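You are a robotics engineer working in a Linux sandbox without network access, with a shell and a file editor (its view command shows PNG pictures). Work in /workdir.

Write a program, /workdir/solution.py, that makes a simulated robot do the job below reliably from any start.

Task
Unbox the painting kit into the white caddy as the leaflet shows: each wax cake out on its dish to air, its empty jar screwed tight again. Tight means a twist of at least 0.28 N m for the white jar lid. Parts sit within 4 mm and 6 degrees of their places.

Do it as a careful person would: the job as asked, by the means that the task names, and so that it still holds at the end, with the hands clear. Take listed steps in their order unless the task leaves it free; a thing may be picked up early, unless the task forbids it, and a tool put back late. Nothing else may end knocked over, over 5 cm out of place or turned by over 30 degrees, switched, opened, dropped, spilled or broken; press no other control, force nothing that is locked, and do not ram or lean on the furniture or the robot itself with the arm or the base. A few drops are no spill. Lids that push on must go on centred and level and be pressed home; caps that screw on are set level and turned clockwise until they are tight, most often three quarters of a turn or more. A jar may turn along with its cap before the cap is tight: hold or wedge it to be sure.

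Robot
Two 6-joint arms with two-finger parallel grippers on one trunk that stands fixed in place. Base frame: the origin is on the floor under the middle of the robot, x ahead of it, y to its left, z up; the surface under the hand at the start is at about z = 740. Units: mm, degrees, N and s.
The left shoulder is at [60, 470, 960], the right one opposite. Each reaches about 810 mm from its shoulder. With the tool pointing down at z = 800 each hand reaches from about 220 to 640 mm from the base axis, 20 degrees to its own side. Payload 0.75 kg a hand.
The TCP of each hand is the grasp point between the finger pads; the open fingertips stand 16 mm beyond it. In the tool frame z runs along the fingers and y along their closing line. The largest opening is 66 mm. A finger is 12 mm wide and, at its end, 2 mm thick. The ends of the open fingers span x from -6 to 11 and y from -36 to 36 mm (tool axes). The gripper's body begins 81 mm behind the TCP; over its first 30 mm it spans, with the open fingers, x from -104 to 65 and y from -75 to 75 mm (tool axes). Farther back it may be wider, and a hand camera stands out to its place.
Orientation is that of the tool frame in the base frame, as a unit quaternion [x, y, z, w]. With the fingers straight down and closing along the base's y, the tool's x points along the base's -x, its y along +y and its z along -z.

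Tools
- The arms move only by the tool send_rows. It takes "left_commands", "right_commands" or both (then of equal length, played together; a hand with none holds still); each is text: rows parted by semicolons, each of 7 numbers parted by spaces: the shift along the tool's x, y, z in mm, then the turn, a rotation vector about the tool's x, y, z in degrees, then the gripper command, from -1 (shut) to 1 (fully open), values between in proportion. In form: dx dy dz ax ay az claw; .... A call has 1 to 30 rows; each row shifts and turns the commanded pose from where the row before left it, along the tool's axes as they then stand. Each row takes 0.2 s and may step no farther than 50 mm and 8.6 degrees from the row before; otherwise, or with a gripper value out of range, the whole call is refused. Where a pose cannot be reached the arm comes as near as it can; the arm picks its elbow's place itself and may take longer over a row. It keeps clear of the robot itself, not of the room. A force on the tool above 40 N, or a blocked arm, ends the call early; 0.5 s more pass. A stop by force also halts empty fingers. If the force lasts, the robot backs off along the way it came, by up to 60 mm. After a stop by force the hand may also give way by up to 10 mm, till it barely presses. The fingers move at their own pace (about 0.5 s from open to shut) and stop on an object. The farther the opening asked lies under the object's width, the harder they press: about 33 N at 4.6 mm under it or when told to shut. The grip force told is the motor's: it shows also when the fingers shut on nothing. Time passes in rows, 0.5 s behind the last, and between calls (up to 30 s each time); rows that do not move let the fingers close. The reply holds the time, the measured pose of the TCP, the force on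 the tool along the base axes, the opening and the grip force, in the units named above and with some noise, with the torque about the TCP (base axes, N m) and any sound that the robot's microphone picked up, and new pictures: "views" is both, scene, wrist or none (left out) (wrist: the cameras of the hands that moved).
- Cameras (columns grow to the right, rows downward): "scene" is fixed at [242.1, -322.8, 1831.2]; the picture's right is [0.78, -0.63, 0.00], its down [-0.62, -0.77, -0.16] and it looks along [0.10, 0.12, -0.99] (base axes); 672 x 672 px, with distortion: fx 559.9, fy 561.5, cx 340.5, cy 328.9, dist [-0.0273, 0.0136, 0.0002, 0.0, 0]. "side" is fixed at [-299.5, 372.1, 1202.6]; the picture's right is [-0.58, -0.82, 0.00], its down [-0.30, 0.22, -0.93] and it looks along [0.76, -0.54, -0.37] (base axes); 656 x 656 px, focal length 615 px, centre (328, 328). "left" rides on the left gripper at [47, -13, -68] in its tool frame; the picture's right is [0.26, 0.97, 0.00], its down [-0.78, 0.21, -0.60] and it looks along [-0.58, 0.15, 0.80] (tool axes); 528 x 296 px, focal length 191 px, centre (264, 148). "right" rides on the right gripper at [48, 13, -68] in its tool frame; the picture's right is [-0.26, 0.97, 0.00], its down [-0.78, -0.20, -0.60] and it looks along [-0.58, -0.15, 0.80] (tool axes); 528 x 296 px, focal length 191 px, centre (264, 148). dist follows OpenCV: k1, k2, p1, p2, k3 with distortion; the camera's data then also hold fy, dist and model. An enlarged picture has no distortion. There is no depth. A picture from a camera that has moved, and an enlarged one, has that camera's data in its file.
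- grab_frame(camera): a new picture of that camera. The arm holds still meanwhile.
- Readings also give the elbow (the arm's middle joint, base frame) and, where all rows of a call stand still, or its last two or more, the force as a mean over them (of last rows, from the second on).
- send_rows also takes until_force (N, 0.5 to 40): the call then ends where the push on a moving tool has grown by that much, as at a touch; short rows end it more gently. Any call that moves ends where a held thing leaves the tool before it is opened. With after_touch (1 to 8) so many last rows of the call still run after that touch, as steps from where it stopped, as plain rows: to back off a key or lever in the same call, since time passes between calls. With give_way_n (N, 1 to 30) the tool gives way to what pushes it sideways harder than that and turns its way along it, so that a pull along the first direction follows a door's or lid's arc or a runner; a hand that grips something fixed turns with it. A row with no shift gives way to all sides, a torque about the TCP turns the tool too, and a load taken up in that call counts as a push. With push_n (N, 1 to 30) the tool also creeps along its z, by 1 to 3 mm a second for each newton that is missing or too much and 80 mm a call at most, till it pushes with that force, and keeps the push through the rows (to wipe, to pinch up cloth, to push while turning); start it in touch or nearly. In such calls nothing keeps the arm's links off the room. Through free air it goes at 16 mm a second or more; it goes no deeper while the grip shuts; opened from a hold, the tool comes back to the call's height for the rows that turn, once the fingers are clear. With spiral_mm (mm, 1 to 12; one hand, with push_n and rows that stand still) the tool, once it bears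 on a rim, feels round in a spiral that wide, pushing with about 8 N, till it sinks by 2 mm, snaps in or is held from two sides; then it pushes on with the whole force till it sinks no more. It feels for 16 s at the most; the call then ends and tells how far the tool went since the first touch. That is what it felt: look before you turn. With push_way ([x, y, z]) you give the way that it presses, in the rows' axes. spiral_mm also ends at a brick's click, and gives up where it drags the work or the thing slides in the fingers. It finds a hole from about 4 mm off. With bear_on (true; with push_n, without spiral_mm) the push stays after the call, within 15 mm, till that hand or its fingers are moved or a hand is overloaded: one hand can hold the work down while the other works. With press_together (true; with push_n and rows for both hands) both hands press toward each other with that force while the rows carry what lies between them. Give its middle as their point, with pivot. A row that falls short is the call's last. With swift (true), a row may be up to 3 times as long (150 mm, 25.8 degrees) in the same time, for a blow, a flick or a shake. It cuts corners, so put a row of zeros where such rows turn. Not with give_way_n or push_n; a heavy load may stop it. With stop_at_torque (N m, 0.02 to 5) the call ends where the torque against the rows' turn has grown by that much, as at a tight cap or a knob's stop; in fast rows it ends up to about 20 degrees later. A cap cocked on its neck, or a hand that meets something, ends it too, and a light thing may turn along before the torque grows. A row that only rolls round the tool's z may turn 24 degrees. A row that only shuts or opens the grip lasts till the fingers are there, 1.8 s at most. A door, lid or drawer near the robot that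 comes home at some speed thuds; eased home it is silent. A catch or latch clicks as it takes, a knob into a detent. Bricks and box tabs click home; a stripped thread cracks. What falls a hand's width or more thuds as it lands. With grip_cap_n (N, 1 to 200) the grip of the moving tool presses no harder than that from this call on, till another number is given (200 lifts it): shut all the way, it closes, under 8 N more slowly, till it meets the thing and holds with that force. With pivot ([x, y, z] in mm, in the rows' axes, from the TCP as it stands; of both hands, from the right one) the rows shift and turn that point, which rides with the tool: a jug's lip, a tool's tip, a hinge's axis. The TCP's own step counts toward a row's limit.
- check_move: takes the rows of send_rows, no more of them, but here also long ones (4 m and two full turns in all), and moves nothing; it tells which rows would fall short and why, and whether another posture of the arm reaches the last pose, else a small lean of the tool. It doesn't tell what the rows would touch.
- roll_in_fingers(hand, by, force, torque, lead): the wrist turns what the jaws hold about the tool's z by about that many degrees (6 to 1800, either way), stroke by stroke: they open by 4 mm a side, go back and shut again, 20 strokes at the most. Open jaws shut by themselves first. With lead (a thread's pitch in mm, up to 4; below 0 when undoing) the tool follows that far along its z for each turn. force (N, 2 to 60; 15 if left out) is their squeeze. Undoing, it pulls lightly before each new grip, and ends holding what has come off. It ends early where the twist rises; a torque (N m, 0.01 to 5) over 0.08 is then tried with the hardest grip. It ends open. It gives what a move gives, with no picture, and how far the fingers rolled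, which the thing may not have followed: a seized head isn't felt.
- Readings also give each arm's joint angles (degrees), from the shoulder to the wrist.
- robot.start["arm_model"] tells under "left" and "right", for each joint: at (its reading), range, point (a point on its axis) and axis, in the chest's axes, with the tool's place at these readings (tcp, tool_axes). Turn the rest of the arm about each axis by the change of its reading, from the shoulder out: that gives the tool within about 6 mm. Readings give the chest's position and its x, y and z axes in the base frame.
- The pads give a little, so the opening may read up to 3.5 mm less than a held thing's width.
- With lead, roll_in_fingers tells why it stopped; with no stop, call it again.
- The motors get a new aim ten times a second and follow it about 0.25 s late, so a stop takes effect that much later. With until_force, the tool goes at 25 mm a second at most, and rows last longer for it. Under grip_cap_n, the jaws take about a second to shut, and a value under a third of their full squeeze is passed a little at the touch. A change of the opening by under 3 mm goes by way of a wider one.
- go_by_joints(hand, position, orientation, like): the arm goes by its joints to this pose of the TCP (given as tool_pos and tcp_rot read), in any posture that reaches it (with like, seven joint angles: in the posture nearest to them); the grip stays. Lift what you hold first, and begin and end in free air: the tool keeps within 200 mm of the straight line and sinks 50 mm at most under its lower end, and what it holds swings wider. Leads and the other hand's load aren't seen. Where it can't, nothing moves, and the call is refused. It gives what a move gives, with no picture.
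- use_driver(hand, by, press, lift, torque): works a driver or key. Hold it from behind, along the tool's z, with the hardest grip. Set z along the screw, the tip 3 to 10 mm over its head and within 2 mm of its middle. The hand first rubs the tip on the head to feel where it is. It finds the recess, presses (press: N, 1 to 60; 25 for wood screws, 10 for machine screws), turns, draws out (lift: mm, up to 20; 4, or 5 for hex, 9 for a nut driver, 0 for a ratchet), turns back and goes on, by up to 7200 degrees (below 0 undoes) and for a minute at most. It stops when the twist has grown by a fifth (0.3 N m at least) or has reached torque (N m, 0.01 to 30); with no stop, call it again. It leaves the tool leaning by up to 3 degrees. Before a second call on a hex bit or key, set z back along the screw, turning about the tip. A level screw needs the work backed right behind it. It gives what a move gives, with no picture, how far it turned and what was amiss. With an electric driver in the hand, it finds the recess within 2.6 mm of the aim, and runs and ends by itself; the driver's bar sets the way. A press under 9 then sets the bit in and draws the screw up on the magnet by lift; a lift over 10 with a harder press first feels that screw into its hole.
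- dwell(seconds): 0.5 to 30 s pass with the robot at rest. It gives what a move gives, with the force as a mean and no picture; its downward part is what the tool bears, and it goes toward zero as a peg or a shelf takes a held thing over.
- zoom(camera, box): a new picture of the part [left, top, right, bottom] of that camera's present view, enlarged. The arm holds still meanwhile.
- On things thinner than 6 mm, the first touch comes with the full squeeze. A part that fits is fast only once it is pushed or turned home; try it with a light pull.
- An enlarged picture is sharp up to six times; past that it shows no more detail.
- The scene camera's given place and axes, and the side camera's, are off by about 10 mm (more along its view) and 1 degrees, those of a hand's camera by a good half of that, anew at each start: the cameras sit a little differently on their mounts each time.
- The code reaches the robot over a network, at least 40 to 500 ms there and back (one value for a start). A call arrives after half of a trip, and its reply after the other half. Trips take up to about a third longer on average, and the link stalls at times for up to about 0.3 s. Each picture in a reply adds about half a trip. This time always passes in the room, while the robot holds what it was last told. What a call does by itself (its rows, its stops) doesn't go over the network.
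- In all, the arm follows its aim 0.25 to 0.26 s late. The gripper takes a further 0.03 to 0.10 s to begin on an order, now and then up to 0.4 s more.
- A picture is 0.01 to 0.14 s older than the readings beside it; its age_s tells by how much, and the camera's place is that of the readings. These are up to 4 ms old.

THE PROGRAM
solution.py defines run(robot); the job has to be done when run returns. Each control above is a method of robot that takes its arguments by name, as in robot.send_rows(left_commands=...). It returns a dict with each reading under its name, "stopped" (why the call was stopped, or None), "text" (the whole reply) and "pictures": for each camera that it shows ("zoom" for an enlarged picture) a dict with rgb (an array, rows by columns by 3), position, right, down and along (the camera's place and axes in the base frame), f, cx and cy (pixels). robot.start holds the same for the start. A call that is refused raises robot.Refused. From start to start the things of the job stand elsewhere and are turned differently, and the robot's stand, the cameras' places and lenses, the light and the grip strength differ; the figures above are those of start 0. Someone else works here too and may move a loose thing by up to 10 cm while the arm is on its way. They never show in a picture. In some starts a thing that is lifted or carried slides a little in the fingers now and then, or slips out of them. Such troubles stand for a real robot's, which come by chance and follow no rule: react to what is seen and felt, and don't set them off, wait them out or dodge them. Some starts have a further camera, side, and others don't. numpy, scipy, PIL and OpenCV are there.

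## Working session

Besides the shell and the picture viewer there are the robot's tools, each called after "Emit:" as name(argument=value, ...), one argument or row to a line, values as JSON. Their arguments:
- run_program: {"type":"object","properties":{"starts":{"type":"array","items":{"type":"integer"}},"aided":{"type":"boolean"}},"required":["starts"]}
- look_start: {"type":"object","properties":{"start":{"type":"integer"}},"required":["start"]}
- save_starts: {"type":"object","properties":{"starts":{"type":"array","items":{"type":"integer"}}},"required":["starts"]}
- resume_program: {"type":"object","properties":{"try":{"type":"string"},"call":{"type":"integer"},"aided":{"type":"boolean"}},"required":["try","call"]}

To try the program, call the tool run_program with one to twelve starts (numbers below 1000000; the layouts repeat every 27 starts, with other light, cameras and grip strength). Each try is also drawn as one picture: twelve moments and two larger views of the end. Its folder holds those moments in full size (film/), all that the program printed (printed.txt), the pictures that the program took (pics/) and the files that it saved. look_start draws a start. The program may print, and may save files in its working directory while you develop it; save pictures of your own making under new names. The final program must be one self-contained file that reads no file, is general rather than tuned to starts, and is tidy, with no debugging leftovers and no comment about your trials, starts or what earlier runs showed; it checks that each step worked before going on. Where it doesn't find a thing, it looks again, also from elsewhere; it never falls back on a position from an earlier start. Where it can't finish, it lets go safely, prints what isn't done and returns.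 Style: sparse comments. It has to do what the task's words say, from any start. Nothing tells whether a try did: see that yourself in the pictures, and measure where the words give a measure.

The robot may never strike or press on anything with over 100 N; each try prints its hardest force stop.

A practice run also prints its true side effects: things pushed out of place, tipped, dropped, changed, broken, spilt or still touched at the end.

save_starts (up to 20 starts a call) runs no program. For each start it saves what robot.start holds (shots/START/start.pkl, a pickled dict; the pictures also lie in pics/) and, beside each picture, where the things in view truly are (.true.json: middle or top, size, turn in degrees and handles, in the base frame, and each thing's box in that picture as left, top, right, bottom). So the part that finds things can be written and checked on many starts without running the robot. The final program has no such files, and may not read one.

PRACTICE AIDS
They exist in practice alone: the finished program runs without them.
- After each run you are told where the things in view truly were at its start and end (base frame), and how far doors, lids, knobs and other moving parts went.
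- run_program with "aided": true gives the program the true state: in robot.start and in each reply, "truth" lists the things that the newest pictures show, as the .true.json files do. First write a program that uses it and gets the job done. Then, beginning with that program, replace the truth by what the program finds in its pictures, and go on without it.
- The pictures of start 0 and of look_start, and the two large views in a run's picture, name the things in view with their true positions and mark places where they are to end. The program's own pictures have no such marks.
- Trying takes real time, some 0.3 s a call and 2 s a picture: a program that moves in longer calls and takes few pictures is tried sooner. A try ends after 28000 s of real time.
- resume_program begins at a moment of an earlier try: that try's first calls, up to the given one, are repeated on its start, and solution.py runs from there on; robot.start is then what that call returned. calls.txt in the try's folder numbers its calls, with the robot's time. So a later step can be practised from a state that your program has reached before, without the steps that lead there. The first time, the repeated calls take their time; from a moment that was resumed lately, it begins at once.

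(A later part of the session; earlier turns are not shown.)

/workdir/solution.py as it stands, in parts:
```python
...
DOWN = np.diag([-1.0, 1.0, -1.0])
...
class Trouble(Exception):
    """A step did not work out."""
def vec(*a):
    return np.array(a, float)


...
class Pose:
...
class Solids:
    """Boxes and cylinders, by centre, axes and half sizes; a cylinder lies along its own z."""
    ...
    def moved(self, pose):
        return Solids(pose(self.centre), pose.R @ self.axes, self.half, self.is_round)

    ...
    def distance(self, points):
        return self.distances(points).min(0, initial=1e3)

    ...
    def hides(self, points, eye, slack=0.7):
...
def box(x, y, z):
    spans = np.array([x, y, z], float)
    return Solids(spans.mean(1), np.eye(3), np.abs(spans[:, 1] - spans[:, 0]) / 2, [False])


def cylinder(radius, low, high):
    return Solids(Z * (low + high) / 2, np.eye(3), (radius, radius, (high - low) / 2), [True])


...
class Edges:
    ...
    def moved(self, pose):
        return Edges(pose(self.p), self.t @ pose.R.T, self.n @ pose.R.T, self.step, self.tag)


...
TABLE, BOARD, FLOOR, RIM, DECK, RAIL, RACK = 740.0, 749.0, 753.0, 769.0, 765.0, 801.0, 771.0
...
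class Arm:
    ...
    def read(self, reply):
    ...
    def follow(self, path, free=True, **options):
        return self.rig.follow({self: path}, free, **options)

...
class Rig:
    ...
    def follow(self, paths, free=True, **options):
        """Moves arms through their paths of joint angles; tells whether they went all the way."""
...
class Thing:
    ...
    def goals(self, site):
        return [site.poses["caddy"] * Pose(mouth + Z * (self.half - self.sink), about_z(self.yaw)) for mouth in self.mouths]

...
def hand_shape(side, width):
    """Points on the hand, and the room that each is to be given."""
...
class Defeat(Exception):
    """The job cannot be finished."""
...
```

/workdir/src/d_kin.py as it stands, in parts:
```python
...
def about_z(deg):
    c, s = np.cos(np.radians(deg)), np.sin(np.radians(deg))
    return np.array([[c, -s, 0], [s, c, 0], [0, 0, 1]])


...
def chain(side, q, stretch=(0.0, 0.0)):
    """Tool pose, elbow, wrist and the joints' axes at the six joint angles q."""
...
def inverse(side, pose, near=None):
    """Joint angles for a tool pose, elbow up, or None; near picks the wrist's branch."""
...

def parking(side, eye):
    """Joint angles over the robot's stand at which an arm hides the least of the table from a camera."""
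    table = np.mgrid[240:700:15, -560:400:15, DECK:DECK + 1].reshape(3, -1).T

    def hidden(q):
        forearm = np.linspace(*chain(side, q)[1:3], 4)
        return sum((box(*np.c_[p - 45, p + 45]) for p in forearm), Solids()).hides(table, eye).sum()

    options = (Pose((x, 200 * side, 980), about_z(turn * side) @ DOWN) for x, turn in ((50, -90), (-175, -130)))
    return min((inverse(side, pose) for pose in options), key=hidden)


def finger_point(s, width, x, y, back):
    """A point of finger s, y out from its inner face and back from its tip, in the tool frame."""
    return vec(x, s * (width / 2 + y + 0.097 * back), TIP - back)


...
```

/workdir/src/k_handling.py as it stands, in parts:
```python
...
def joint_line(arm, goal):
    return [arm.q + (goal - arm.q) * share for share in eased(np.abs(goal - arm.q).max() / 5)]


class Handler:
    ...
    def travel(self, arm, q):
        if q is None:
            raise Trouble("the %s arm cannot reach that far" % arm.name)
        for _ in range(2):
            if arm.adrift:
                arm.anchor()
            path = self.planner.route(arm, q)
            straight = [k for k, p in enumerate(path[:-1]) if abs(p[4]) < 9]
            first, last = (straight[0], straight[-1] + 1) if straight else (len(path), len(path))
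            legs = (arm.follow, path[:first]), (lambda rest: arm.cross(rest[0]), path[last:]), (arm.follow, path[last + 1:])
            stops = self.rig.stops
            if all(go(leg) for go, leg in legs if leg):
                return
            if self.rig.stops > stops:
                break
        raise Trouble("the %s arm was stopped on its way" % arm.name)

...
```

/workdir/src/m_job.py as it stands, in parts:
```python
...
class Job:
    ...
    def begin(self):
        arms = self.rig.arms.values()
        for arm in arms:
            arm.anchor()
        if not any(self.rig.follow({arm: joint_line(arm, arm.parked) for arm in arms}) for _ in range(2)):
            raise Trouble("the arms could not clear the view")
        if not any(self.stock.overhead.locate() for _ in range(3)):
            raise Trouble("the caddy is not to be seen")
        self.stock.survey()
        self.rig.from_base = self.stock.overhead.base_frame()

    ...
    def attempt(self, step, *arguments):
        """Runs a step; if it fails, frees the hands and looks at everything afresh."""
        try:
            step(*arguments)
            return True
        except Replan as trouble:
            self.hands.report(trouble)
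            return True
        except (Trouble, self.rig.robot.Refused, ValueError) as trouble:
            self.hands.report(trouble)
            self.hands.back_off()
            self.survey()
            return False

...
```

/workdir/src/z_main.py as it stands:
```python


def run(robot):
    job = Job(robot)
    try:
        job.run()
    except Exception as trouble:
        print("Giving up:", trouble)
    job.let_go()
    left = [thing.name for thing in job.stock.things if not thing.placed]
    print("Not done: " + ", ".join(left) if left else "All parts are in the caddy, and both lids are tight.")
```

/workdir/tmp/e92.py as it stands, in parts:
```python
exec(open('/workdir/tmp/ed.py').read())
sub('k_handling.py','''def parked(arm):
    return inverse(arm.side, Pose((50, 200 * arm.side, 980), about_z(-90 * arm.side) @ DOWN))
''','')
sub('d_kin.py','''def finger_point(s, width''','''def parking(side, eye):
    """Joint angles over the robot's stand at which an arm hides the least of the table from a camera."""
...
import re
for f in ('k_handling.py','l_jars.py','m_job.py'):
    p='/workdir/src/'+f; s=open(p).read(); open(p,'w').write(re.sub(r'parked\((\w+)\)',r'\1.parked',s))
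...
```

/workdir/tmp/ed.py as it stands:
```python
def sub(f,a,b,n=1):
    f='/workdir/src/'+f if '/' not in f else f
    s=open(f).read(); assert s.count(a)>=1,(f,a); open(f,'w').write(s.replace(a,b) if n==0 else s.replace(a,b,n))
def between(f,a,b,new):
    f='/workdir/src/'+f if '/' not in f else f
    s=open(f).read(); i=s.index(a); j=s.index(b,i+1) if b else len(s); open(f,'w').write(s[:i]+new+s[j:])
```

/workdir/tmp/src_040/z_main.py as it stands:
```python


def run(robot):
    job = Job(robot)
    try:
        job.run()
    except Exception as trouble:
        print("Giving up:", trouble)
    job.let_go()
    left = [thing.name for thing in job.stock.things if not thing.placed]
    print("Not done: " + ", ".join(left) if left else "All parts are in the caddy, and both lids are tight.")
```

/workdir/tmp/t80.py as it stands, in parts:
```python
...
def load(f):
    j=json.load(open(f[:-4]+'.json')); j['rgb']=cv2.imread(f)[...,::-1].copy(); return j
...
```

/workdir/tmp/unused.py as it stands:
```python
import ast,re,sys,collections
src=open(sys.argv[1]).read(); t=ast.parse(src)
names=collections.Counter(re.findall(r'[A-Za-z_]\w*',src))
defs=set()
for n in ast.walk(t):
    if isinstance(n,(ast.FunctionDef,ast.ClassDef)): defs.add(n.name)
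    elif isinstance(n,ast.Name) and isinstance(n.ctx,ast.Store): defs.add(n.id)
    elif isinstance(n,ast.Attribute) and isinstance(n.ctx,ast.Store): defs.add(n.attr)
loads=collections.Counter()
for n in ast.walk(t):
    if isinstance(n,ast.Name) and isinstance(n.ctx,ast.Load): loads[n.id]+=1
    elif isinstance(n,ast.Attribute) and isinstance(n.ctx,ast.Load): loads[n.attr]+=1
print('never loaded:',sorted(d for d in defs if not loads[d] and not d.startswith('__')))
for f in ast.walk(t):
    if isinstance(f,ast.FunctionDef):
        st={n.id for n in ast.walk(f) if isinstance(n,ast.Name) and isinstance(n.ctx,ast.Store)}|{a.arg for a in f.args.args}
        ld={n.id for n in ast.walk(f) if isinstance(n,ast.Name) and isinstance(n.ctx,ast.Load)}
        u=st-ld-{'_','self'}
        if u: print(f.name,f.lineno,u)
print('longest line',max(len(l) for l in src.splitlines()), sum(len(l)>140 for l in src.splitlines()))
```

Emit:
run_program(
  starts=[1000,198,232,245,246,252,255,260],
  aided=true,
)

```text
start 1000: the program ran to its end; ended at 659 s after 420 calls; force stops 0; side effects: none; picture: runs/042_start1000/film.png
truly, at the start (base frame, mm): wax jar middle [289.0, 363.0, 758.0], turned 166.0 degrees; pink wax cake middle [315.0, 275.0, 758.0], turned -90.0 degrees; lilac sorting tray middle [400.0, 227.0, 761.0], turned -90.0 degrees; pink placing pen middle [377.0, -283.0, 778.0], turned 90.0 degrees; pink drill tube middle [261.0, -146.0, 776.0], turned -9.0 degrees; wax jar middle [320.0, 230.0, 767.0], turned 66.0 degrees; blue wax cake middle [315.0, 179.0, 758.0], turned -90.0 degrees; lilac sorting tray middle [480.0, 227.0, 761.0], turned -90.0 degrees; blue placing pen middle [377.0, -393.0, 778.0], turned 90.0 degrees; blue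 drill tube middle [552.0, -431.0, 776.0], turned -156.0 degrees; guarded tweezers middle [377.0, -337.0, 774.0], turned 90.0 degrees; white jar lid middle [289.0, 366.0, 769.0], turned 166.0 degrees; white jar lid middle [320.0, 230.0, 778.0], turned 66.0 degrees; white desk caddy middle [420.0, -55.0, 775.0], turned -90.0 degrees; unboxing project board middle [395.0, -55.0, 744.0], turned -90.0 degrees; purple kit carton middle [395.0, 227.0, 759.0], turned -90.0 degrees
truly, at the end (base frame, mm): wax jar middle [359.0, -159.0, 771.0], turned 19.0 degrees; pink wax cake middle [360.0, -18.0, 766.0], turned 143.0 degrees; lilac sorting tray middle [418.0, -117.0, 768.0], turned 90.0 degrees; pink placing pen middle [485.0, -3.0, 817.0], turned -102.0 degrees; pink drill tube middle [485.0, 50.0, 803.0], turned 174.0 degrees; wax jar middle [359.0, 51.0, 771.0], turned -70.0 degrees; blue wax cake middle [359.0, -90.0, 766.0], turned 106.0 degrees; lilac sorting tray middle [419.0, 7.0, 768.0], turned 90.0 degrees; blue placing pen middle [485.0, -107.0, 817.0], turned -129.0 degrees; blue drill tube middle [485.0, -161.0, 803.0], turned 58.0 degrees; guarded tweezers middle [485.0, -55.0, 817.0], turned -90.0 degrees; white jar lid middle [359.0, -159.0, 782.0], turned 19.0 degrees; white jar lid middle [359.0, 51.0, 782.0], turned -70.0 degrees; upturned carton top middle [395.0, -339.0, 763.0], turned -90.0 degrees; unboxing project board middle [395.0, -55.0, 744.0], turned -90.0 degrees
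All parts are in the caddy, and both lids are tight.

start 198: the program ran to its end; ended at 2242 s after 1612 calls; force stops 59, the hardest at 66 N; side effects: none; picture: runs/042_start198/film.png
truly, at the start (base frame, mm): wax jar middle [335.0, 183.0, 773.0], turned -135.0 degrees; pink wax cake middle [317.0, 274.0, 758.0], turned -90.0 degrees; lilac sorting tray middle [369.0, 275.0, 761.0], turned -77.0 degrees; pink placing pen middle [377.0, -283.0, 778.0], turned 90.0 degrees; pink drill tube middle [585.0, -315.0, 767.0], turned 41.0 degrees; wax jar middle [575.0, 247.0, 758.0], turned -71.0 degrees; blue wax cake middle [307.0, 181.0, 758.0], turned -91.0 degrees; lilac sorting tray middle [480.0, 227.0, 761.0], turned -90.0 degrees; blue placing pen middle [377.0, -393.0, 778.0], turned 90.0 degrees; blue drill tube middle [569.0, -429.0, 767.0], turned 149.0 degrees; guarded tweezers middle [377.0, -337.0, 774.0], turned 90.0 degrees; white jar lid middle [346.0, 180.0, 775.0], turned -135.0 degrees; white jar lid middle [578.0, 247.0, 769.0], turned -71.0 degrees; white desk caddy middle [420.0, -55.0, 775.0], turned -90.0 degrees; purple kit carton middle [395.0, 227.0, 759.0], turned -90.0 degrees; unboxing project board middle [395.0, -55.0, 744.0], turned -90.0 degrees
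truly, at the end (base frame, mm): wax jar middle [335.0, 183.0, 773.0], turned -135.0 degrees; pink wax cake middle [317.0, 274.0, 758.0], turned -90.0 degrees; lilac sorting tray middle [369.0, 275.0, 761.0], turned -77.0 degrees; pink placing pen middle [485.0, -3.0, 817.0], turned -117.0 degrees; pink drill tube middle [486.0, 50.0, 803.0], turned -25.0 degrees; wax jar middle [575.0, 247.0, 758.0], turned -71.0 degrees; blue wax cake middle [307.0, 181.0, 758.0], turned -91.0 degrees; lilac sorting tray middle [480.0, 227.0, 761.0], turned -90.0 degrees; blue placing pen middle [485.0, -107.0, 817.0], turned -130.0 degrees; blue drill tube middle [485.0, -161.0, 803.0], turned 73.0 degrees; guarded tweezers middle [485.0, -54.0, 817.0], turned -90.0 degrees; white jar lid middle [346.0, 180.0, 775.0], turned -135.0 degrees; white jar lid middle [578.0, 247.0, 769.0], turned -71.0 degrees
Not done: pink wax cake, blue wax cake, jar, jar, lilac tray, lilac tray

start 232: the program ran to its end; ended at 733 s after 459 calls; force stops 0; side effects: none; picture: runs/042_start232/film.png
truly, at the start (base frame, mm): wax jar middle [323.0, 369.0, 754.0], turned 159.0 degrees; pink wax cake middle [315.0, 275.0, 758.0], turned -90.0 degrees; lilac sorting tray middle [390.0, 192.0, 761.0], turned 103.0 degrees; pink placing pen middle [377.0, -283.0, 778.0], turned 90.0 degrees; pink drill tube middle [280.0, -292.0, 780.0], turned 60.0 degrees; wax jar middle [469.0, 269.0, 767.0], turned 115.0 degrees; blue wax cake middle [315.0, 179.0, 758.0], turned -90.0 degrees; lilac sorting tray middle [570.0, 251.0, 754.0], turned -77.0 degrees; blue placing pen middle [377.0, -393.0, 778.0], turned 90.0 degrees; blue drill tube middle [580.0, -288.0, 760.0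], turned 97.0 degrees; guarded tweezers middle [377.0, -337.0, 774.0], turned 90.0 degrees; white jar lid middle [323.0, 369.0, 765.0], turned 158.0 degrees; white jar lid middle [469.0, 269.0, 778.0], turned 115.0 degrees; white desk caddy middle [420.0, -55.0, 775.0], turned -90.0 degrees; unboxing project board middle [395.0, -55.0, 744.0], turned -90.0 degrees; upturned carton top middle [395.0, -337.0, 763.0], turned -90.0 degrees
truly, at the end (base frame, mm): wax jar middle [359.0, -159.0, 771.0], turned -17.0 degrees; pink wax cake middle [359.0, -18.0, 766.0], turned 170.0 degrees; lilac sorting tray middle [419.0, 7.0, 768.0], turned -90.0 degrees; pink placing pen middle [485.0, -3.0, 817.0], turned -105.0 degrees; pink drill tube middle [485.0, 49.0, 803.0], turned -54.0 degrees; wax jar middle [359.0, 49.0, 771.0], turned 89.0 degrees; blue wax cake middle [359.0, -91.0, 766.0], turned 50.0 degrees; lilac sorting tray middle [418.0, -117.0, 768.0], turned -90.0 degrees; blue placing pen middle [485.0, -107.0, 817.0], turned -139.0 degrees; blue drill tube middle [485.0, -161.0, 803.0], turned 82.0 degrees; guarded tweezers middle [484.0, -55.0, 817.0], turned -90.0 degrees; white jar lid middle [359.0, -159.0, 782.0], turned -17.0 degrees; white jar lid middle [359.0, 49.0, 782.0], turned 89.0 degrees; purple kit carton middle [394.0, 227.0, 759.0], turned -90.0 degrees; upturned carton top middle [395.0, -339.0, 763.0], turned -90.0 degrees; unboxing project board middle [395.0, -55.0, 744.0], turned -90.0 degrees
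All parts are in the caddy, and both lids are tight.

start 245: the program ran to its end; ended at 1183 s after 703 calls; force stops 0; side effects: none; picture: runs/042_start245/film.png
truly, at the start (base frame, mm): wax jar middle [321.0, 178.0, 767.0], turned 61.0 degrees; pink wax cake middle [315.0, 275.0, 758.0], turned -90.0 degrees; lilac sorting tray middle [415.0, 168.0, 761.0], turned 90.0 degrees; pink placing pen middle [377.0, -283.0, 778.0], turned 90.0 degrees; pink drill tube middle [545.0, -215.0, 776.0], turned 161.0 degrees; wax jar middle [291.0, 36.0, 763.0], turned -109.0 degrees; blue wax cake middle [320.0, 178.0, 762.0], turned -18.0 degrees; lilac sorting tray middle [492.0, 243.0, 761.0], turned 78.0 degrees; blue placing pen middle [377.0, -393.0, 778.0], turned 90.0 degrees; blue drill tube middle [569.0, -342.0, 767.0], turned -141.0 degrees; guarded tweezers middle [377.0, -337.0, 774.0], turned 90.0 degrees; white jar lid middle [321.0, 178.0, 778.0], turned 61.0 degrees; white jar lid middle [291.0, 36.0, 774.0], turned -109.0 degrees; white desk caddy middle [420.0, -55.0, 775.0], turned -90.0 degrees; unboxing project board middle [395.0, -55.0, 744.0], turned -90.0 degrees; upturned carton top middle [395.0, -337.0, 763.0], turned -90.0 degrees
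truly, at the end (base frame, mm): wax jar middle [359.0, -159.0, 771.0], turned 97.0 degrees; pink wax cake middle [360.0, -21.0, 766.0], turned 114.0 degrees; lilac sorting tray middle [418.0, -118.0, 768.0], turned 90.0 degrees; pink placing pen middle [485.0, -3.0, 817.0], turned -103.0 degrees; pink drill tube middle [484.0, 50.0, 803.0], turned 134.0 degrees; wax jar middle [360.0, 50.0, 771.0], turned -7.0 degrees; blue wax cake middle [360.0, -92.0, 766.0], turned -21.0 degrees; lilac sorting tray middle [419.0, 7.0, 768.0], turned -90.0 degrees; blue placing pen middle [485.0, -107.0, 817.0], turned -146.0 degrees; blue drill tube middle [486.0, -160.0, 803.0], turned 101.0 degrees; guarded tweezers middle [485.0, -54.0, 817.0], turned -90.0 degrees; white jar lid middle [359.0, -159.0, 782.0], turned 44.0 degrees; white jar lid middle [360.0, 50.0, 782.0], turned -7.0 degrees; purple kit carton middle [395.0, 227.0, 759.0], turned -90.0 degrees; upturned carton top middle [394.0, -340.0, 763.0], turned -90.0 degrees; unboxing project board middle [395.0, -55.0, 744.0], turned -90.0 degrees
All parts are in the caddy, and both lids are tight.

start 246: the program ran to its end; ended at 773 s after 421 calls; force stops 0; side effects: none; picture: runs/042_start246/film.png
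truly, at the start (base frame, mm): wax jar middle [290.0, 34.0, 763.0], turned 143.0 degrees; pink wax cake middle [316.0, 276.0, 758.0], turned -95.0 degrees; lilac sorting tray middle [401.0, 227.0, 761.0], turned -90.0 degrees; pink placing pen middle [377.0, -283.0, 778.0], turned 90.0 degrees; pink drill tube middle [553.0, -431.0, 776.0], turned 84.0 degrees; wax jar middle [340.0, 254.0, 773.0], turned -126.0 degrees; blue wax cake middle [315.0, 179.0, 758.0], turned -90.0 degrees; lilac sorting tray middle [480.0, 227.0, 761.0], turned -90.0 degrees; blue placing pen middle [377.0, -393.0, 778.0], turned 90.0 degrees; blue drill tube middle [383.0, -429.0, 780.0], turned -61.0 degrees; guarded tweezers middle [377.0, -337.0, 774.0], turned 90.0 degrees; white jar lid middle [290.0, 34.0, 774.0], turned 143.0 degrees; white jar lid middle [345.0, 244.0, 775.0], turned -126.0 degrees; white desk caddy middle [420.0, -55.0, 775.0], turned -90.0 degrees; unboxing project board middle [395.0, -55.0, 744.0], turned -90.0 degrees; purple kit carton middle [395.0, 227.0, 759.0], turned -90.0 degrees
truly, at the end (base frame, mm): wax jar middle [359.0, 50.0, 771.0], turned -119.0 degrees; pink wax cake middle [358.0, -19.0, 766.0], turned 111.0 degrees; lilac sorting tray middle [418.0, -117.0, 768.0], turned 90.0 degrees; pink placing pen middle [485.0, -3.0, 817.0], turned -114.0 degrees; pink drill tube middle [484.0, 49.0, 803.0], turned -111.0 degrees; wax jar middle [360.0, -160.0, 771.0], turned -93.0 degrees; blue wax cake middle [360.0, -91.0, 766.0], turned 147.0 degrees; lilac sorting tray middle [419.0, 8.0, 768.0], turned -90.0 degrees; blue placing pen middle [485.0, -107.0, 817.0], turned -129.0 degrees; blue drill tube middle [485.0, -160.0, 803.0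], turned 69.0 degrees; guarded tweezers middle [485.0, -55.0, 817.0], turned -90.0 degrees; white jar lid middle [359.0, 50.0, 782.0], turned -119.0 degrees; white jar lid middle [360.0, -160.0, 782.0], turned -93.0 degrees; purple kit carton middle [395.0, 227.0, 759.0], turned -90.0 degrees; upturned carton top middle [395.0, -337.0, 763.0], turned -90.0 degrees; unboxing project board middle [395.0, -55.0, 744.0], turned -90.0 degrees
All parts are in the caddy, and both lids are tight.

start 252: the program ran to its end; ended at 622 s after 423 calls; force stops 0; side effects: none; picture: runs/042_start252/film.png
truly, at the start (base frame, mm): wax jar middle [335.0, 183.0, 773.0], turned -135.0 degrees; pink wax cake middle [317.0, 274.0, 758.0], turned -90.0 degrees; lilac sorting tray middle [369.0, 275.0, 761.0], turned -77.0 degrees; pink placing pen middle [377.0, -283.0, 778.0], turned 90.0 degrees; pink drill tube middle [585.0, -315.0, 767.0], turned 41.0 degrees; wax jar middle [575.0, 247.0, 758.0], turned -71.0 degrees; blue wax cake middle [307.0, 181.0, 758.0], turned -91.0 degrees; lilac sorting tray middle [480.0, 227.0, 761.0], turned -90.0 degrees; blue placing pen middle [377.0, -393.0, 778.0], turned 90.0 degrees; blue drill tube middle [569.0, -429.0, 767.0], turned 149.0 degrees; guarded tweezers middle [377.0, -337.0, 774.0], turned 90.0 degrees; white jar lid middle [346.0, 180.0, 775.0], turned -135.0 degrees; white jar lid middle [578.0, 247.0, 769.0], turned -71.0 degrees; white desk caddy middle [420.0, -55.0, 775.0], turned -90.0 degrees; unboxing project board middle [395.0, -55.0, 744.0], turned -90.0 degrees; upturned carton top middle [395.0, -337.0, 763.0], turned -90.0 degrees
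truly, at the end (base frame, mm): wax jar middle [360.0, -160.0, 771.0], turned 143.0 degrees; pink wax cake middle [359.0, -19.0, 766.0], turned 69.0 degrees; lilac sorting tray middle [418.0, -118.0, 768.0], turned 90.0 degrees; pink placing pen middle [484.0, -4.0, 817.0], turned -110.0 degrees; pink drill tube middle [485.0, 50.0, 803.0], turned 114.0 degrees; wax jar middle [359.0, 51.0, 771.0], turned -53.0 degrees; blue wax cake middle [358.0, -90.0, 766.0], turned -147.0 degrees; lilac sorting tray middle [419.0, 7.0, 768.0], turned 90.0 degrees; blue placing pen middle [485.0, -107.0, 817.0], turned -128.0 degrees; blue drill tube middle [485.0, -160.0, 803.0], turned -107.0 degrees; guarded tweezers middle [485.0, -54.0, 817.0], turned -90.0 degrees; white jar lid middle [360.0, -160.0, 782.0], turned 143.0 degrees; white jar lid middle [359.0, 51.0, 782.0], turned -53.0 degrees; purple kit carton middle [395.0, 227.0, 759.0], turned -90.0 degrees; upturned carton top middle [395.0, -340.0, 763.0], turned -90.0 degrees; unboxing project board middle [395.0, -55.0, 744.0], turned -90.0 degrees
All parts are in the caddy, and both lids are tight.

start 255: the program ran to its end; ended at 801 s after 499 calls; force stops 0; side effects: none; picture: runs/042_start255/film.png
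truly, at the start (base frame, mm): wax jar middle [667.0, 142.0, 760.0], turned 176.0 degrees; pink wax cake middle [414.0, 227.0, 758.0], turned -86.0 degrees; lilac sorting tray middle [500.0, 177.0, 761.0], turned -90.0 degrees; pink placing pen middle [477.0, -333.0, 778.0], turned 90.0 degrees; pink drill tube middle [390.0, -201.0, 776.0], turned 119.0 degrees; wax jar middle [419.0, 189.0, 773.0], turned -176.0 degrees; blue wax cake middle [415.0, 129.0, 758.0], turned -90.0 degrees; lilac sorting tray middle [580.0, 177.0, 761.0], turned -90.0 degrees; blue placing pen middle [477.0, -443.0, 778.0], turned 90.0 degrees; blue drill tube middle [388.0, -397.0, 780.0], turned -176.0 degrees; guarded tweezers middle [477.0, -387.0, 774.0], turned 90.0 degrees; white jar lid middle [671.0, 142.0, 770.0], turned 176.0 degrees; white jar lid middle [422.0, 178.0, 775.0], turned -176.0 degrees; purple kit carton middle [495.0, 177.0, 759.0], turned -90.0 degrees; unboxing project board middle [495.0, -105.0, 744.0], turned -90.0 degrees; white desk caddy middle [520.0, -105.0, 775.0], turned -90.0 degrees
truly, at the end (base frame, mm): wax jar middle [459.0, -1.0, 771.0], turned -165.0 degrees; pink wax cake middle [457.0, -70.0, 766.0], turned -54.0 degrees; lilac sorting tray middle [518.0, -167.0, 768.0], turned 90.0 degrees; pink placing pen middle [584.0, -53.0, 817.0], turned -107.0 degrees; pink drill tube middle [584.0, 0.0, 803.0], turned -147.0 degrees; wax jar middle [459.0, -211.0, 771.0], turned -115.0 degrees; blue wax cake middle [459.0, -141.0, 766.0], turned 123.0 degrees; lilac sorting tray middle [520.0, -44.0, 768.0], turned 90.0 degrees; blue placing pen middle [585.0, -157.0, 817.0], turned -113.0 degrees; blue drill tube middle [585.0, -210.0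, 803.0], turned 44.0 degrees; guarded tweezers middle [585.0, -105.0, 817.0], turned -91.0 degrees; white jar lid middle [459.0, -1.0, 782.0], turned -165.0 degrees; white jar lid middle [459.0, -211.0, 782.0], turned -115.0 degrees
All parts are in the caddy, and both lids are tight.

start 260: the program ran to its end; ended at 707 s after 431 calls; force stops 0; side effects: none; picture: runs/042_start260/film.png
truly, at the start (base frame, mm): wax jar middle [480.0, 158.0, 767.0], turned -82.0 degrees; pink wax cake middle [312.0, 272.0, 758.0], turned -86.0 degrees; lilac sorting tray middle [400.0, 227.0, 761.0], turned -90.0 degrees; pink placing pen middle [377.0, -282.0, 778.0], turned 90.0 degrees; pink drill tube middle [312.0, -250.0, 780.0], turned -3.0 degrees; wax jar middle [334.0, 297.0, 773.0], turned -146.0 degrees; blue wax cake middle [315.0, 179.0, 758.0], turned -90.0 degrees; lilac sorting tray middle [488.0, 242.0, 761.0], turned -80.0 degrees; blue placing pen middle [377.0, -392.0, 778.0], turned 90.0 degrees; blue drill tube middle [543.0, -104.0, 776.0], turned -126.0 degrees; guarded tweezers middle [377.0, -337.0, 774.0], turned 90.0 degrees; white jar lid middle [480.0, 158.0, 778.0], turned -82.0 degrees; white jar lid middle [344.0, 292.0, 775.0], turned -146.0 degrees; white desk caddy middle [420.0, -55.0, 775.0], turned -90.0 degrees; unboxing project board middle [395.0, -55.0, 744.0], turned -90.0 degrees; purple kit carton middle [395.0, 227.0, 759.0], turned -90.0 degrees
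truly, at the end (base frame, mm): wax jar middle [359.0, 49.0, 771.0], turned -81.0 degrees; pink wax cake middle [359.0, -18.0, 766.0], turned -173.0 degrees; lilac sorting tray middle [420.0, -116.0, 768.0], turned 90.0 degrees; pink placing pen middle [485.0, -3.0, 817.0], turned -106.0 degrees; pink drill tube middle [484.0, 51.0, 803.0], turned 140.0 degrees; wax jar middle [359.0, -159.0, 771.0], turned 132.0 degrees; blue wax cake middle [359.0, -92.0, 766.0], turned 156.0 degrees; lilac sorting tray middle [418.0, 8.0, 768.0], turned -90.0 degrees; blue placing pen middle [485.0, -107.0, 817.0], turned -127.0 degrees; blue drill tube middle [485.0, -159.0, 803.0], turned 171.0 degrees; guarded tweezers middle [484.0, -54.0, 817.0], turned -90.0 degrees; white jar lid middle [359.0, 49.0, 782.0], turned -81.0 degrees; white jar lid middle [359.0, -159.0, 782.0], turned 132.0 degrees; purple kit carton middle [395.0, 227.0, 759.0], turned -90.0 degrees; upturned carton top middle [395.0, -339.0, 763.0], turned -90.0 degrees; unboxing project board middle [395.0, -55.0, 744.0], turned -90.0 degrees
All parts are in the caddy, and both lids are tight.
```

```bash
cd /workdir; head -60 runs/042_start198/out.txt | grep -v "^     " | cut -c1-330 | head -24; python3 - <<'EOF'
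import pickle,numpy as np
L=pickle.load(open('/workdir/runs/042_start198/log.pkl','rb'))
for i,e in enumerate(L[:22]):
    r=e['r']
    if e['c'] in('send_rows','go_by_joints'): print(i+1,e['c'],r.get('stopped'),r.get('left_tool_pos'),r.get('left_ft_force'),e['q']['left'].round(),r.get('right_tool_pos'),r.get('right_ft_force'))
EOF
```

```text
   ! 1 go_by_joints ['head pan, tilt: [-8.0, 47.4]']
   ! 2 go_by_joints ['head pan, tilt: [-8.0, 47.4]']
   ! 3 send_rows ['head pan, tilt: [-8.0, 47.4]']
SURVEY 11 t 8.5 C [420. -55.   0.] []
TRANSFER 11 t 8.5 real 130 pink wax cake left 12 12 [-103.02  329.14  758.  ] -> [-61.  36. 766.] final 0+1 q [ 31.  25. 117.  14.  45.  43.] [ 56.  52.  63.   8.  56. 141.]
   ! 12 send_rows ['head pan, tilt: [-8.0, 47.4]', "stopped in row 8 (left hand): the force on the tool passed its limit at 53 N (the readings are from after the stop) (hand on the robot's body); the commanded pose is now the measured one"]
   ! 13 go_by_joints ['head pan, tilt: [-8.0, 47.4]']
   ! 14 go_by_joints ['head pan, tilt: [-8.0, 47.4]']
TROUBLE 14 Trouble the left arm was stopped on its way
   ! 15 send_rows ['head pan, tilt: [-8.0, 47.4]']
  grip 15 (76.0,) 66.0 F [ 5.5 10.7  0.2]
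   ! 16 send_rows ['head pan, tilt: [-8.0, 47.4]']
   ! 17 send_rows ['head pan, tilt: [-8.0, 47.4]']
SURVEY 24 t 56.0 C [420. -55.   0.] []
TRANSFER 24 t 56.0 real 172 pink wax cake left 12 12 [-103.04  329.15  757.99] -> [-61.  36. 766.] final 0+1 q [ 32.  26. 115.  10.  48.  32.] [ 56.  52.  63.   8.  56. 141.]
   ! 25 send_rows ['head pan, tilt: [-8.0, 47.4]', "stopped in row 8 (left hand): the force on the tool passed its limit at 57 N (the readings are from after the stop) (hand on the robot's body); the commanded pose is now the measured one"]
   ! 26 go_by_joints ['head pan, tilt: [-8.0, 47.4]']
   ! 27 go_by_joints ['head pan, tilt: [-8.0, 47.4]']
TROUBLE 27 Trouble the left arm was stopped on its way
   ! 28 send_rows ['head pan, tilt: [-8.0, 47.4]']
  grip 28 (76.0,) 66.0 F [ 6.8 11.1  0.2]
   ! 29 send_rows ['head pan, tilt: [-8.0, 47.4]']
   ! 30 send_rows ['head pan, tilt: [-8.0, 47.4]']
SURVEY 37 t 73.9 C [420. -55.   0.] []
1 go_by_joints None [268.7, 106.3, 1070.2] [1.8, -2.2, 2.2] [60. 13. 72. -0. 97. 60.] [305.3, -176.5, 1083.6] [0.6, 1.8, 0.9]
2 go_by_joints None [268.7, 106.4, 1070.1] [1.7, -3.1, 1.1] [60. 13. 72. -0. 97. 60.] [305.3, -176.5, 1083.6] [1.0, 0.2, 0.1]
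3 send_rows None [-174.9, 199.5, 977.9] [-2.9, -3.8, 0.6] [131.   2. 104.  -0.  75.   1.] [-176.5, -198.5, 977.9] [-4.8, 3.9, 2.0]
12 send_rows stopped in row 8 (left hand): the force on the tool passed its limit at 53 N (the readings are from after the stop) (hand on the robot's body); the commanded pose is now the measured one [-126.4, 128.6, 984.4] [7.9, 16.9, 2.1] [118.   8.  94.   0.  80.   2.] [-175.8, -199.9, 978.4] [-1.0, 0.7, 0.6]
13 go_by_joints None [-125.8, 130.1, 985.0] [6.7, 11.9, 1.6] [118.   8.  94.   0.  80.   2.] [-175.8, -199.9, 978.4] [-1.1, 1.4, 1.1]
14 go_by_joints None [-125.7, 130.3, 985.0] [5.0, 12.2, 1.5] [118.   8.  94.   0.  80.   2.] [-175.8, -199.9, 978.3] [-1.5, 2.7, 1.5]
15 send_rows None [-125.7, 130.4, 985.0] [5.5, 10.7, 0.2] [118.   8.  94.   0.  80.   2.] [-175.8, -200.0, 978.2] [-2.4, 1.4, -0.6]
16 send_rows None [-123.2, 135.3, 1010.0] [3.4, 7.3, -8.2] [119.   8.  90.   0.  87.   1.] [-175.7, -200.1, 978.1] [-1.7, 1.9, 0.7]
17 send_rows None [-175.7, 200.8, 982.7] [-3.7, -4.0, 0.6] [131.   2. 103.  -0.  75.   1.] [-175.6, -200.2, 978.0] [-1.7, 1.0, -0.1]
```

View /workdir/runs/042_start198/film.png

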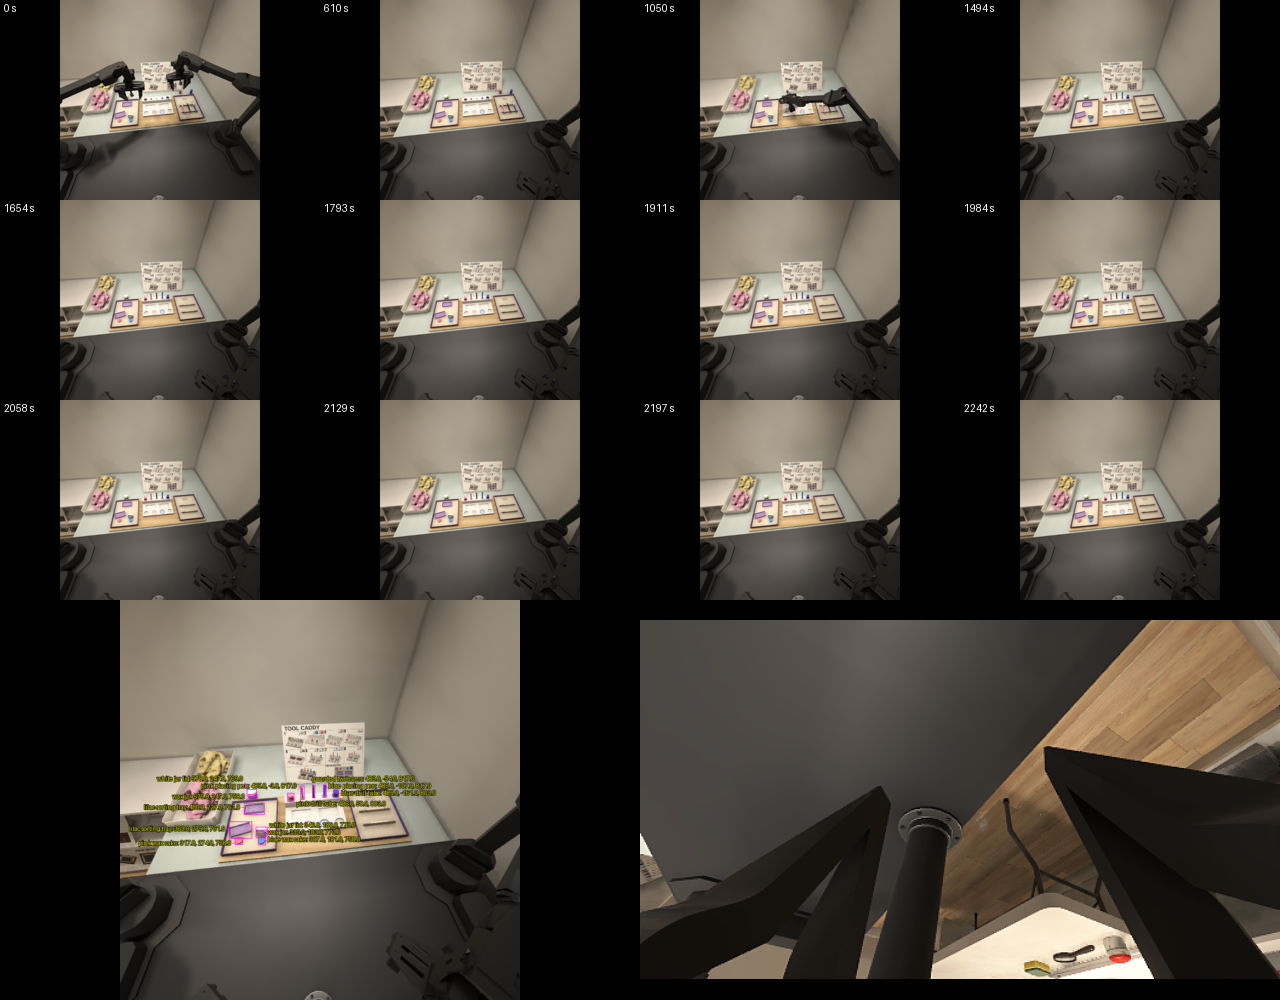

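```bash
cd /workdir; cat > tmp/e93.py <<'EOF'
exec(open('/workdir/tmp/ed.py').read())
between('d_kin.py','def parking(side, eye):','def finger_point(s, width','''BESIDE, BEHIND = (inverse(1, Pose(p, about_z(turn) @ DOWN)) for p, turn in (((50, 200, 980), -90), ((-165, 245, 945), -135)))


def parking(side, eye):
    """The posture over the robot's stand in which an arm hides less of the table from a camera."""
    table = np.mgrid[240:700:15, -560:400:15, DECK:DECK + 1].reshape(3, -1).T

    def hidden(q):
        forearm = np.linspace(*chain(side, q)[1:3], 4)
        return sum((box(*np.c_[p - 45, p + 45]) for p in forearm), Solids()).hides(table, eye).sum()

    return BEHIND if hidden(BEHIND) + 50 < hidden(BESIDE) else BESIDE


''')
sub('k_handling.py','''            raise Trouble("the %s arm cannot reach that far" % arm.name)
        for _ in range(2):
            if arm.adrift:
''','''            raise Trouble("the %s arm cannot reach that far" % arm.name)
        # The hand is drawn in before it swings past the mast at the back of the stand.
        for goal in (BESIDE, q) if (arm.q[0] > 100) != (q[0] > 100) else (q,):
            self.swing_to(arm, goal)

    def swing_to(self, arm, q):
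        for _ in range(2):
            if arm.adrift:
''')
sub('m_job.py','''        if not any(self.rig.follow({arm: joint_line(arm, arm.parked) for arm in arms}) for _ in range(2)):
            raise Trouble("the arms could not clear the view")
''','''        for goals in dict.fromkeys(arms, BESIDE), {arm: BEHIND for arm in arms if arm.parked is BEHIND}:
            if goals and not any(self.rig.follow({arm: joint_line(arm, q) for arm, q in goals.items()}) for _ in range(2)):
                raise Trouble("the arms could not clear the view")
''')
sub('m_job.py','''        try:
            step(*arguments)
''','''        if self.rig.stops > 12:
            raise Defeat("the arms are stopped again and again")
        try:
            step(*arguments)
''')
EOF
python3 tmp/e93.py && ./build.sh && python3 tmp/unused.py solution.py && cat > tmp/t83.py <<'EOF'
exec(open('/workdir/tmp/lib.py').read())
import json
print(BESIDE,BEHIND,inverse(-1, Pose((50,-200, 980), about_z(90) @ DOWN)))
R={}
for f in glob.glob('runs/*/pics/000_scene.json')+glob.glob('shots/*/pics/000_scene.json'):
    s=int(f.split('/')[1].split('start')[-1]); R[s]=np.array(json.load(open(f))['position'])
print([(s,side) for s,eye in R.items() for side in (1,-1) if parking(side,eye) is BEHIND],len(R))
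table = np.mgrid[240:700:15, -560:400:15, DECK:DECK + 1].reshape(3, -1).T
for q in BESIDE,BEHIND:
    h=sum((box(*np.c_[p - 45, p + 45]) for p in np.linspace(*chain(1, q)[1:3], 4)), Solids()).hides(table,R[1000]); print(h.sum(),table[h,0].max())
mast=cylinder(30,800,1500).moved(Pose((-175,0,0)))
for side in 1,-1:
    pts=hand_shape(side,66)[0]
    print([round(mast.distance(chain(side,q)[0](pts)).min()) for q in np.linspace(BESIDE,BEHIND,8)], chain(side,BEHIND)[0](pts).min(0), chain(side,BEHIND)[0](pts).max(0))
print(mast.distance(chain(1,vec(118,8,94,0,80,2))[0](hand_shape(1,66)[0])).min())
EOF
python3 tmp/t83.py; grep -c "hand on the robot" runs/042_start198/out.txt; grep "stopped in row" runs/042_start198/out.txt | sed 's/.*stopped in row [0-9]* //; s/at [0-9]* N.*stop)//; s/;.*//' | sort | uniq -c; tmp/s.sh 042 | grep -v "head pan" | grep -v "stopped on its way" | head -40
```

```text
never loaded: ['_']
tint 1188 {'light', 'shade'}
on_rim 1207 {'goal'}
tint 1345 {'shade'}
longest line 140 0
[ 92.12 -14.51 121.06  -0.    73.45   2.12] [135.    -3.29 116.45  -0.    66.84  -0.  ] [ 92.12 -14.51 121.06   0.    73.45   2.12]
[(198, -1), (1000, 1)] 149
182 330.0
40 270.0
[190, 151, 117, 92, 83, 79, 95, 129] [-261.46  148.54  929.  ] [ -94.29  315.71 1145.  ]
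[190, 151, 117, 92, 83, 79, 95, 129] [-261.46 -315.71  929.  ] [ -94.29 -148.54 1145.  ]
-10.503753970990594
59
     59 (left hand): the force on the tool passed its limit  (hand on the robot's body)
== 042_start1000 All parts are in the caddy, and both lids are tight.
  => down [0.17 0.19 0.03]
END 657.0 419 []
== 042_start198 Not done: pink wax cake, blue wax cake, jar, jar, lilac tray, lilac tray
   ! 90 send_rows ["left hand out of reach, approached as far as the arm can: row 5 (row 5: the arm would meet
   ! 93 send_rows ["left hand out of reach, approached as far as the arm can: row 1 (row 1: the arm would meet
   ! 119 send_rows ["left hand out of reach, approached as far as the arm can: row 5 (row 5: the arm would mee
   ! 122 send_rows ["left hand out of reach, approached as far as the arm can: row 1 (row 1: the arm would mee
   ! 148 send_rows ["left hand out of reach, approached as far as the arm can: row 5 (row 5: the arm would mee
   ! 151 send_rows ["left hand out of reach, approached as far as the arm can: row 1 (row 1: the arm would mee
   ! 177 send_rows ["left hand out of reach, approached as far as the arm can: row 5 (row 5: the arm would mee
   ! 180 send_rows ["left hand out of reach, approached as far as the arm can: row 1 (row 1: the arm would mee
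   ! 193 send_rows ["left hand out of reach, approached as far as the arm can: row 5 (row 5: the arm would mee
   ! 196 send_rows ["left hand out of reach, approached as far as the arm can: row 1 (row 1: the arm would mee
   ! 209 send_rows ["left hand out of reach, approached as far as the arm can: row 5 (row 5: the arm would mee
   ! 212 send_rows ["left hand out of reach, approached as far as the arm can: row 1 (row 1: the arm would mee
   ! 280 send_rows ["left hand out of reach, approached as far as the arm can: row 5 (row 5: the arm would mee
   ! 283 send_rows ["left hand out of reach, approached as far as the arm can: row 1 (row 1: the arm would mee
   ! 348 send_rows ["left hand out of reach, approached as far as the arm can: row 5 (row 5: the arm would mee
   ! 351 send_rows ["left hand out of reach, approached as far as the arm can: row 1 (row 1: the arm would mee
   ! 390 send_rows ["left hand out of reach, approached as far as the arm can: row 5 (row 5: the arm would mee
   ! 393 send_rows ["left hand out of reach, approached as far as the arm can: row 1 (row 1: the arm would mee
   ! 419 send_rows ["left hand out of reach, approached as far as the arm can: row 5 (row 5: the arm would mee
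   ! 422 send_rows ["left hand out of reach, approached as far as the arm can: row 1 (row 1: the arm would mee
   ! 435 send_rows ["left hand out of reach, approached as far as the arm can: row 5 (row 5: the arm would mee
   ! 438 send_rows ["left hand out of reach, approached as far as the arm can: row 1 (row 1: the arm would mee
   ! 455 send_rows ["left hand out of reach, approached as far as the arm can: row 1 (row 1: the arm would mee
   ! 486 send_rows ["left hand out of reach, approached as far as the arm can: row 5 (row 5: the arm would mee
   ! 489 send_rows ["left hand out of reach, approached as far as the arm can: row 1 (row 1: the arm would mee
   ! 502 send_rows ["left hand out of reach, approached as far as the arm can: row 5 (row 5: the arm would mee
   ! 505 send_rows ["left hand out of reach, approached as far as the arm can: row 1 (row 1: the arm would mee
   ! 587 send_rows ["left hand out of reach, approached as far as the arm can: row 1 (row 1: the arm would mee
   ! 598 send_rows ["left hand out of reach, approached as far as the arm can: row 5 (row 5: the arm would mee
   ! 601 send_rows ["left hand out of reach, approached as far as the arm can: row 1 (row 1: the arm would mee
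   ! 618 send_rows ["left hand out of reach, approached as far as the arm can: row 1 (row 1: the arm would mee
   ! 633 send_rows ["left hand out of reach, approached as far as the arm can: row 1 (row 1: the arm would mee
   ! 696 send_rows ["left hand out of reach, approached as far as the arm can: row 5 (row 5: the arm would mee
   ! 699 send_rows ["left hand out of reach, approached as far as the arm can: row 1 (row 1: the arm would mee
   ! 912 send_rows ["left hand out of reach, approached as far as the arm can: row 5 (row 5: the arm would mee
   ! 915 send_rows ["left hand out of reach, approached as far as the arm can: row 1 (row 1: the arm would mee
```

```bash
cd /workdir; ls; ls runs | tail -5; wc solution.py; cmp solution.py tmp/solution_040.py; python3 tmp/unused.py solution.py; cat build.sh
```

```text
__pycache__
build.sh
exp
out.txt
pics
runs
shots
solution.py
src
src_old
start0
tmp
042_start245
042_start246
042_start252
042_start255
042_start260
  2816  17314 137544 solution.py
solution.py tmp/solution_040.py differ: byte 26520, line 614
never loaded: ['_']
tint 1188 {'light', 'shade'}
on_rim 1207 {'goal'}
tint 1345 {'shade'}
longest line 140 0
#!/bin/bash
# build.sh [extra files]: solution.py = src/[a-y]_*.py + extras (default src/z_main.py)
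cd /workdir; cat src/[a-y]_*.py ${@:-src/z_main.py} > solution.py
```

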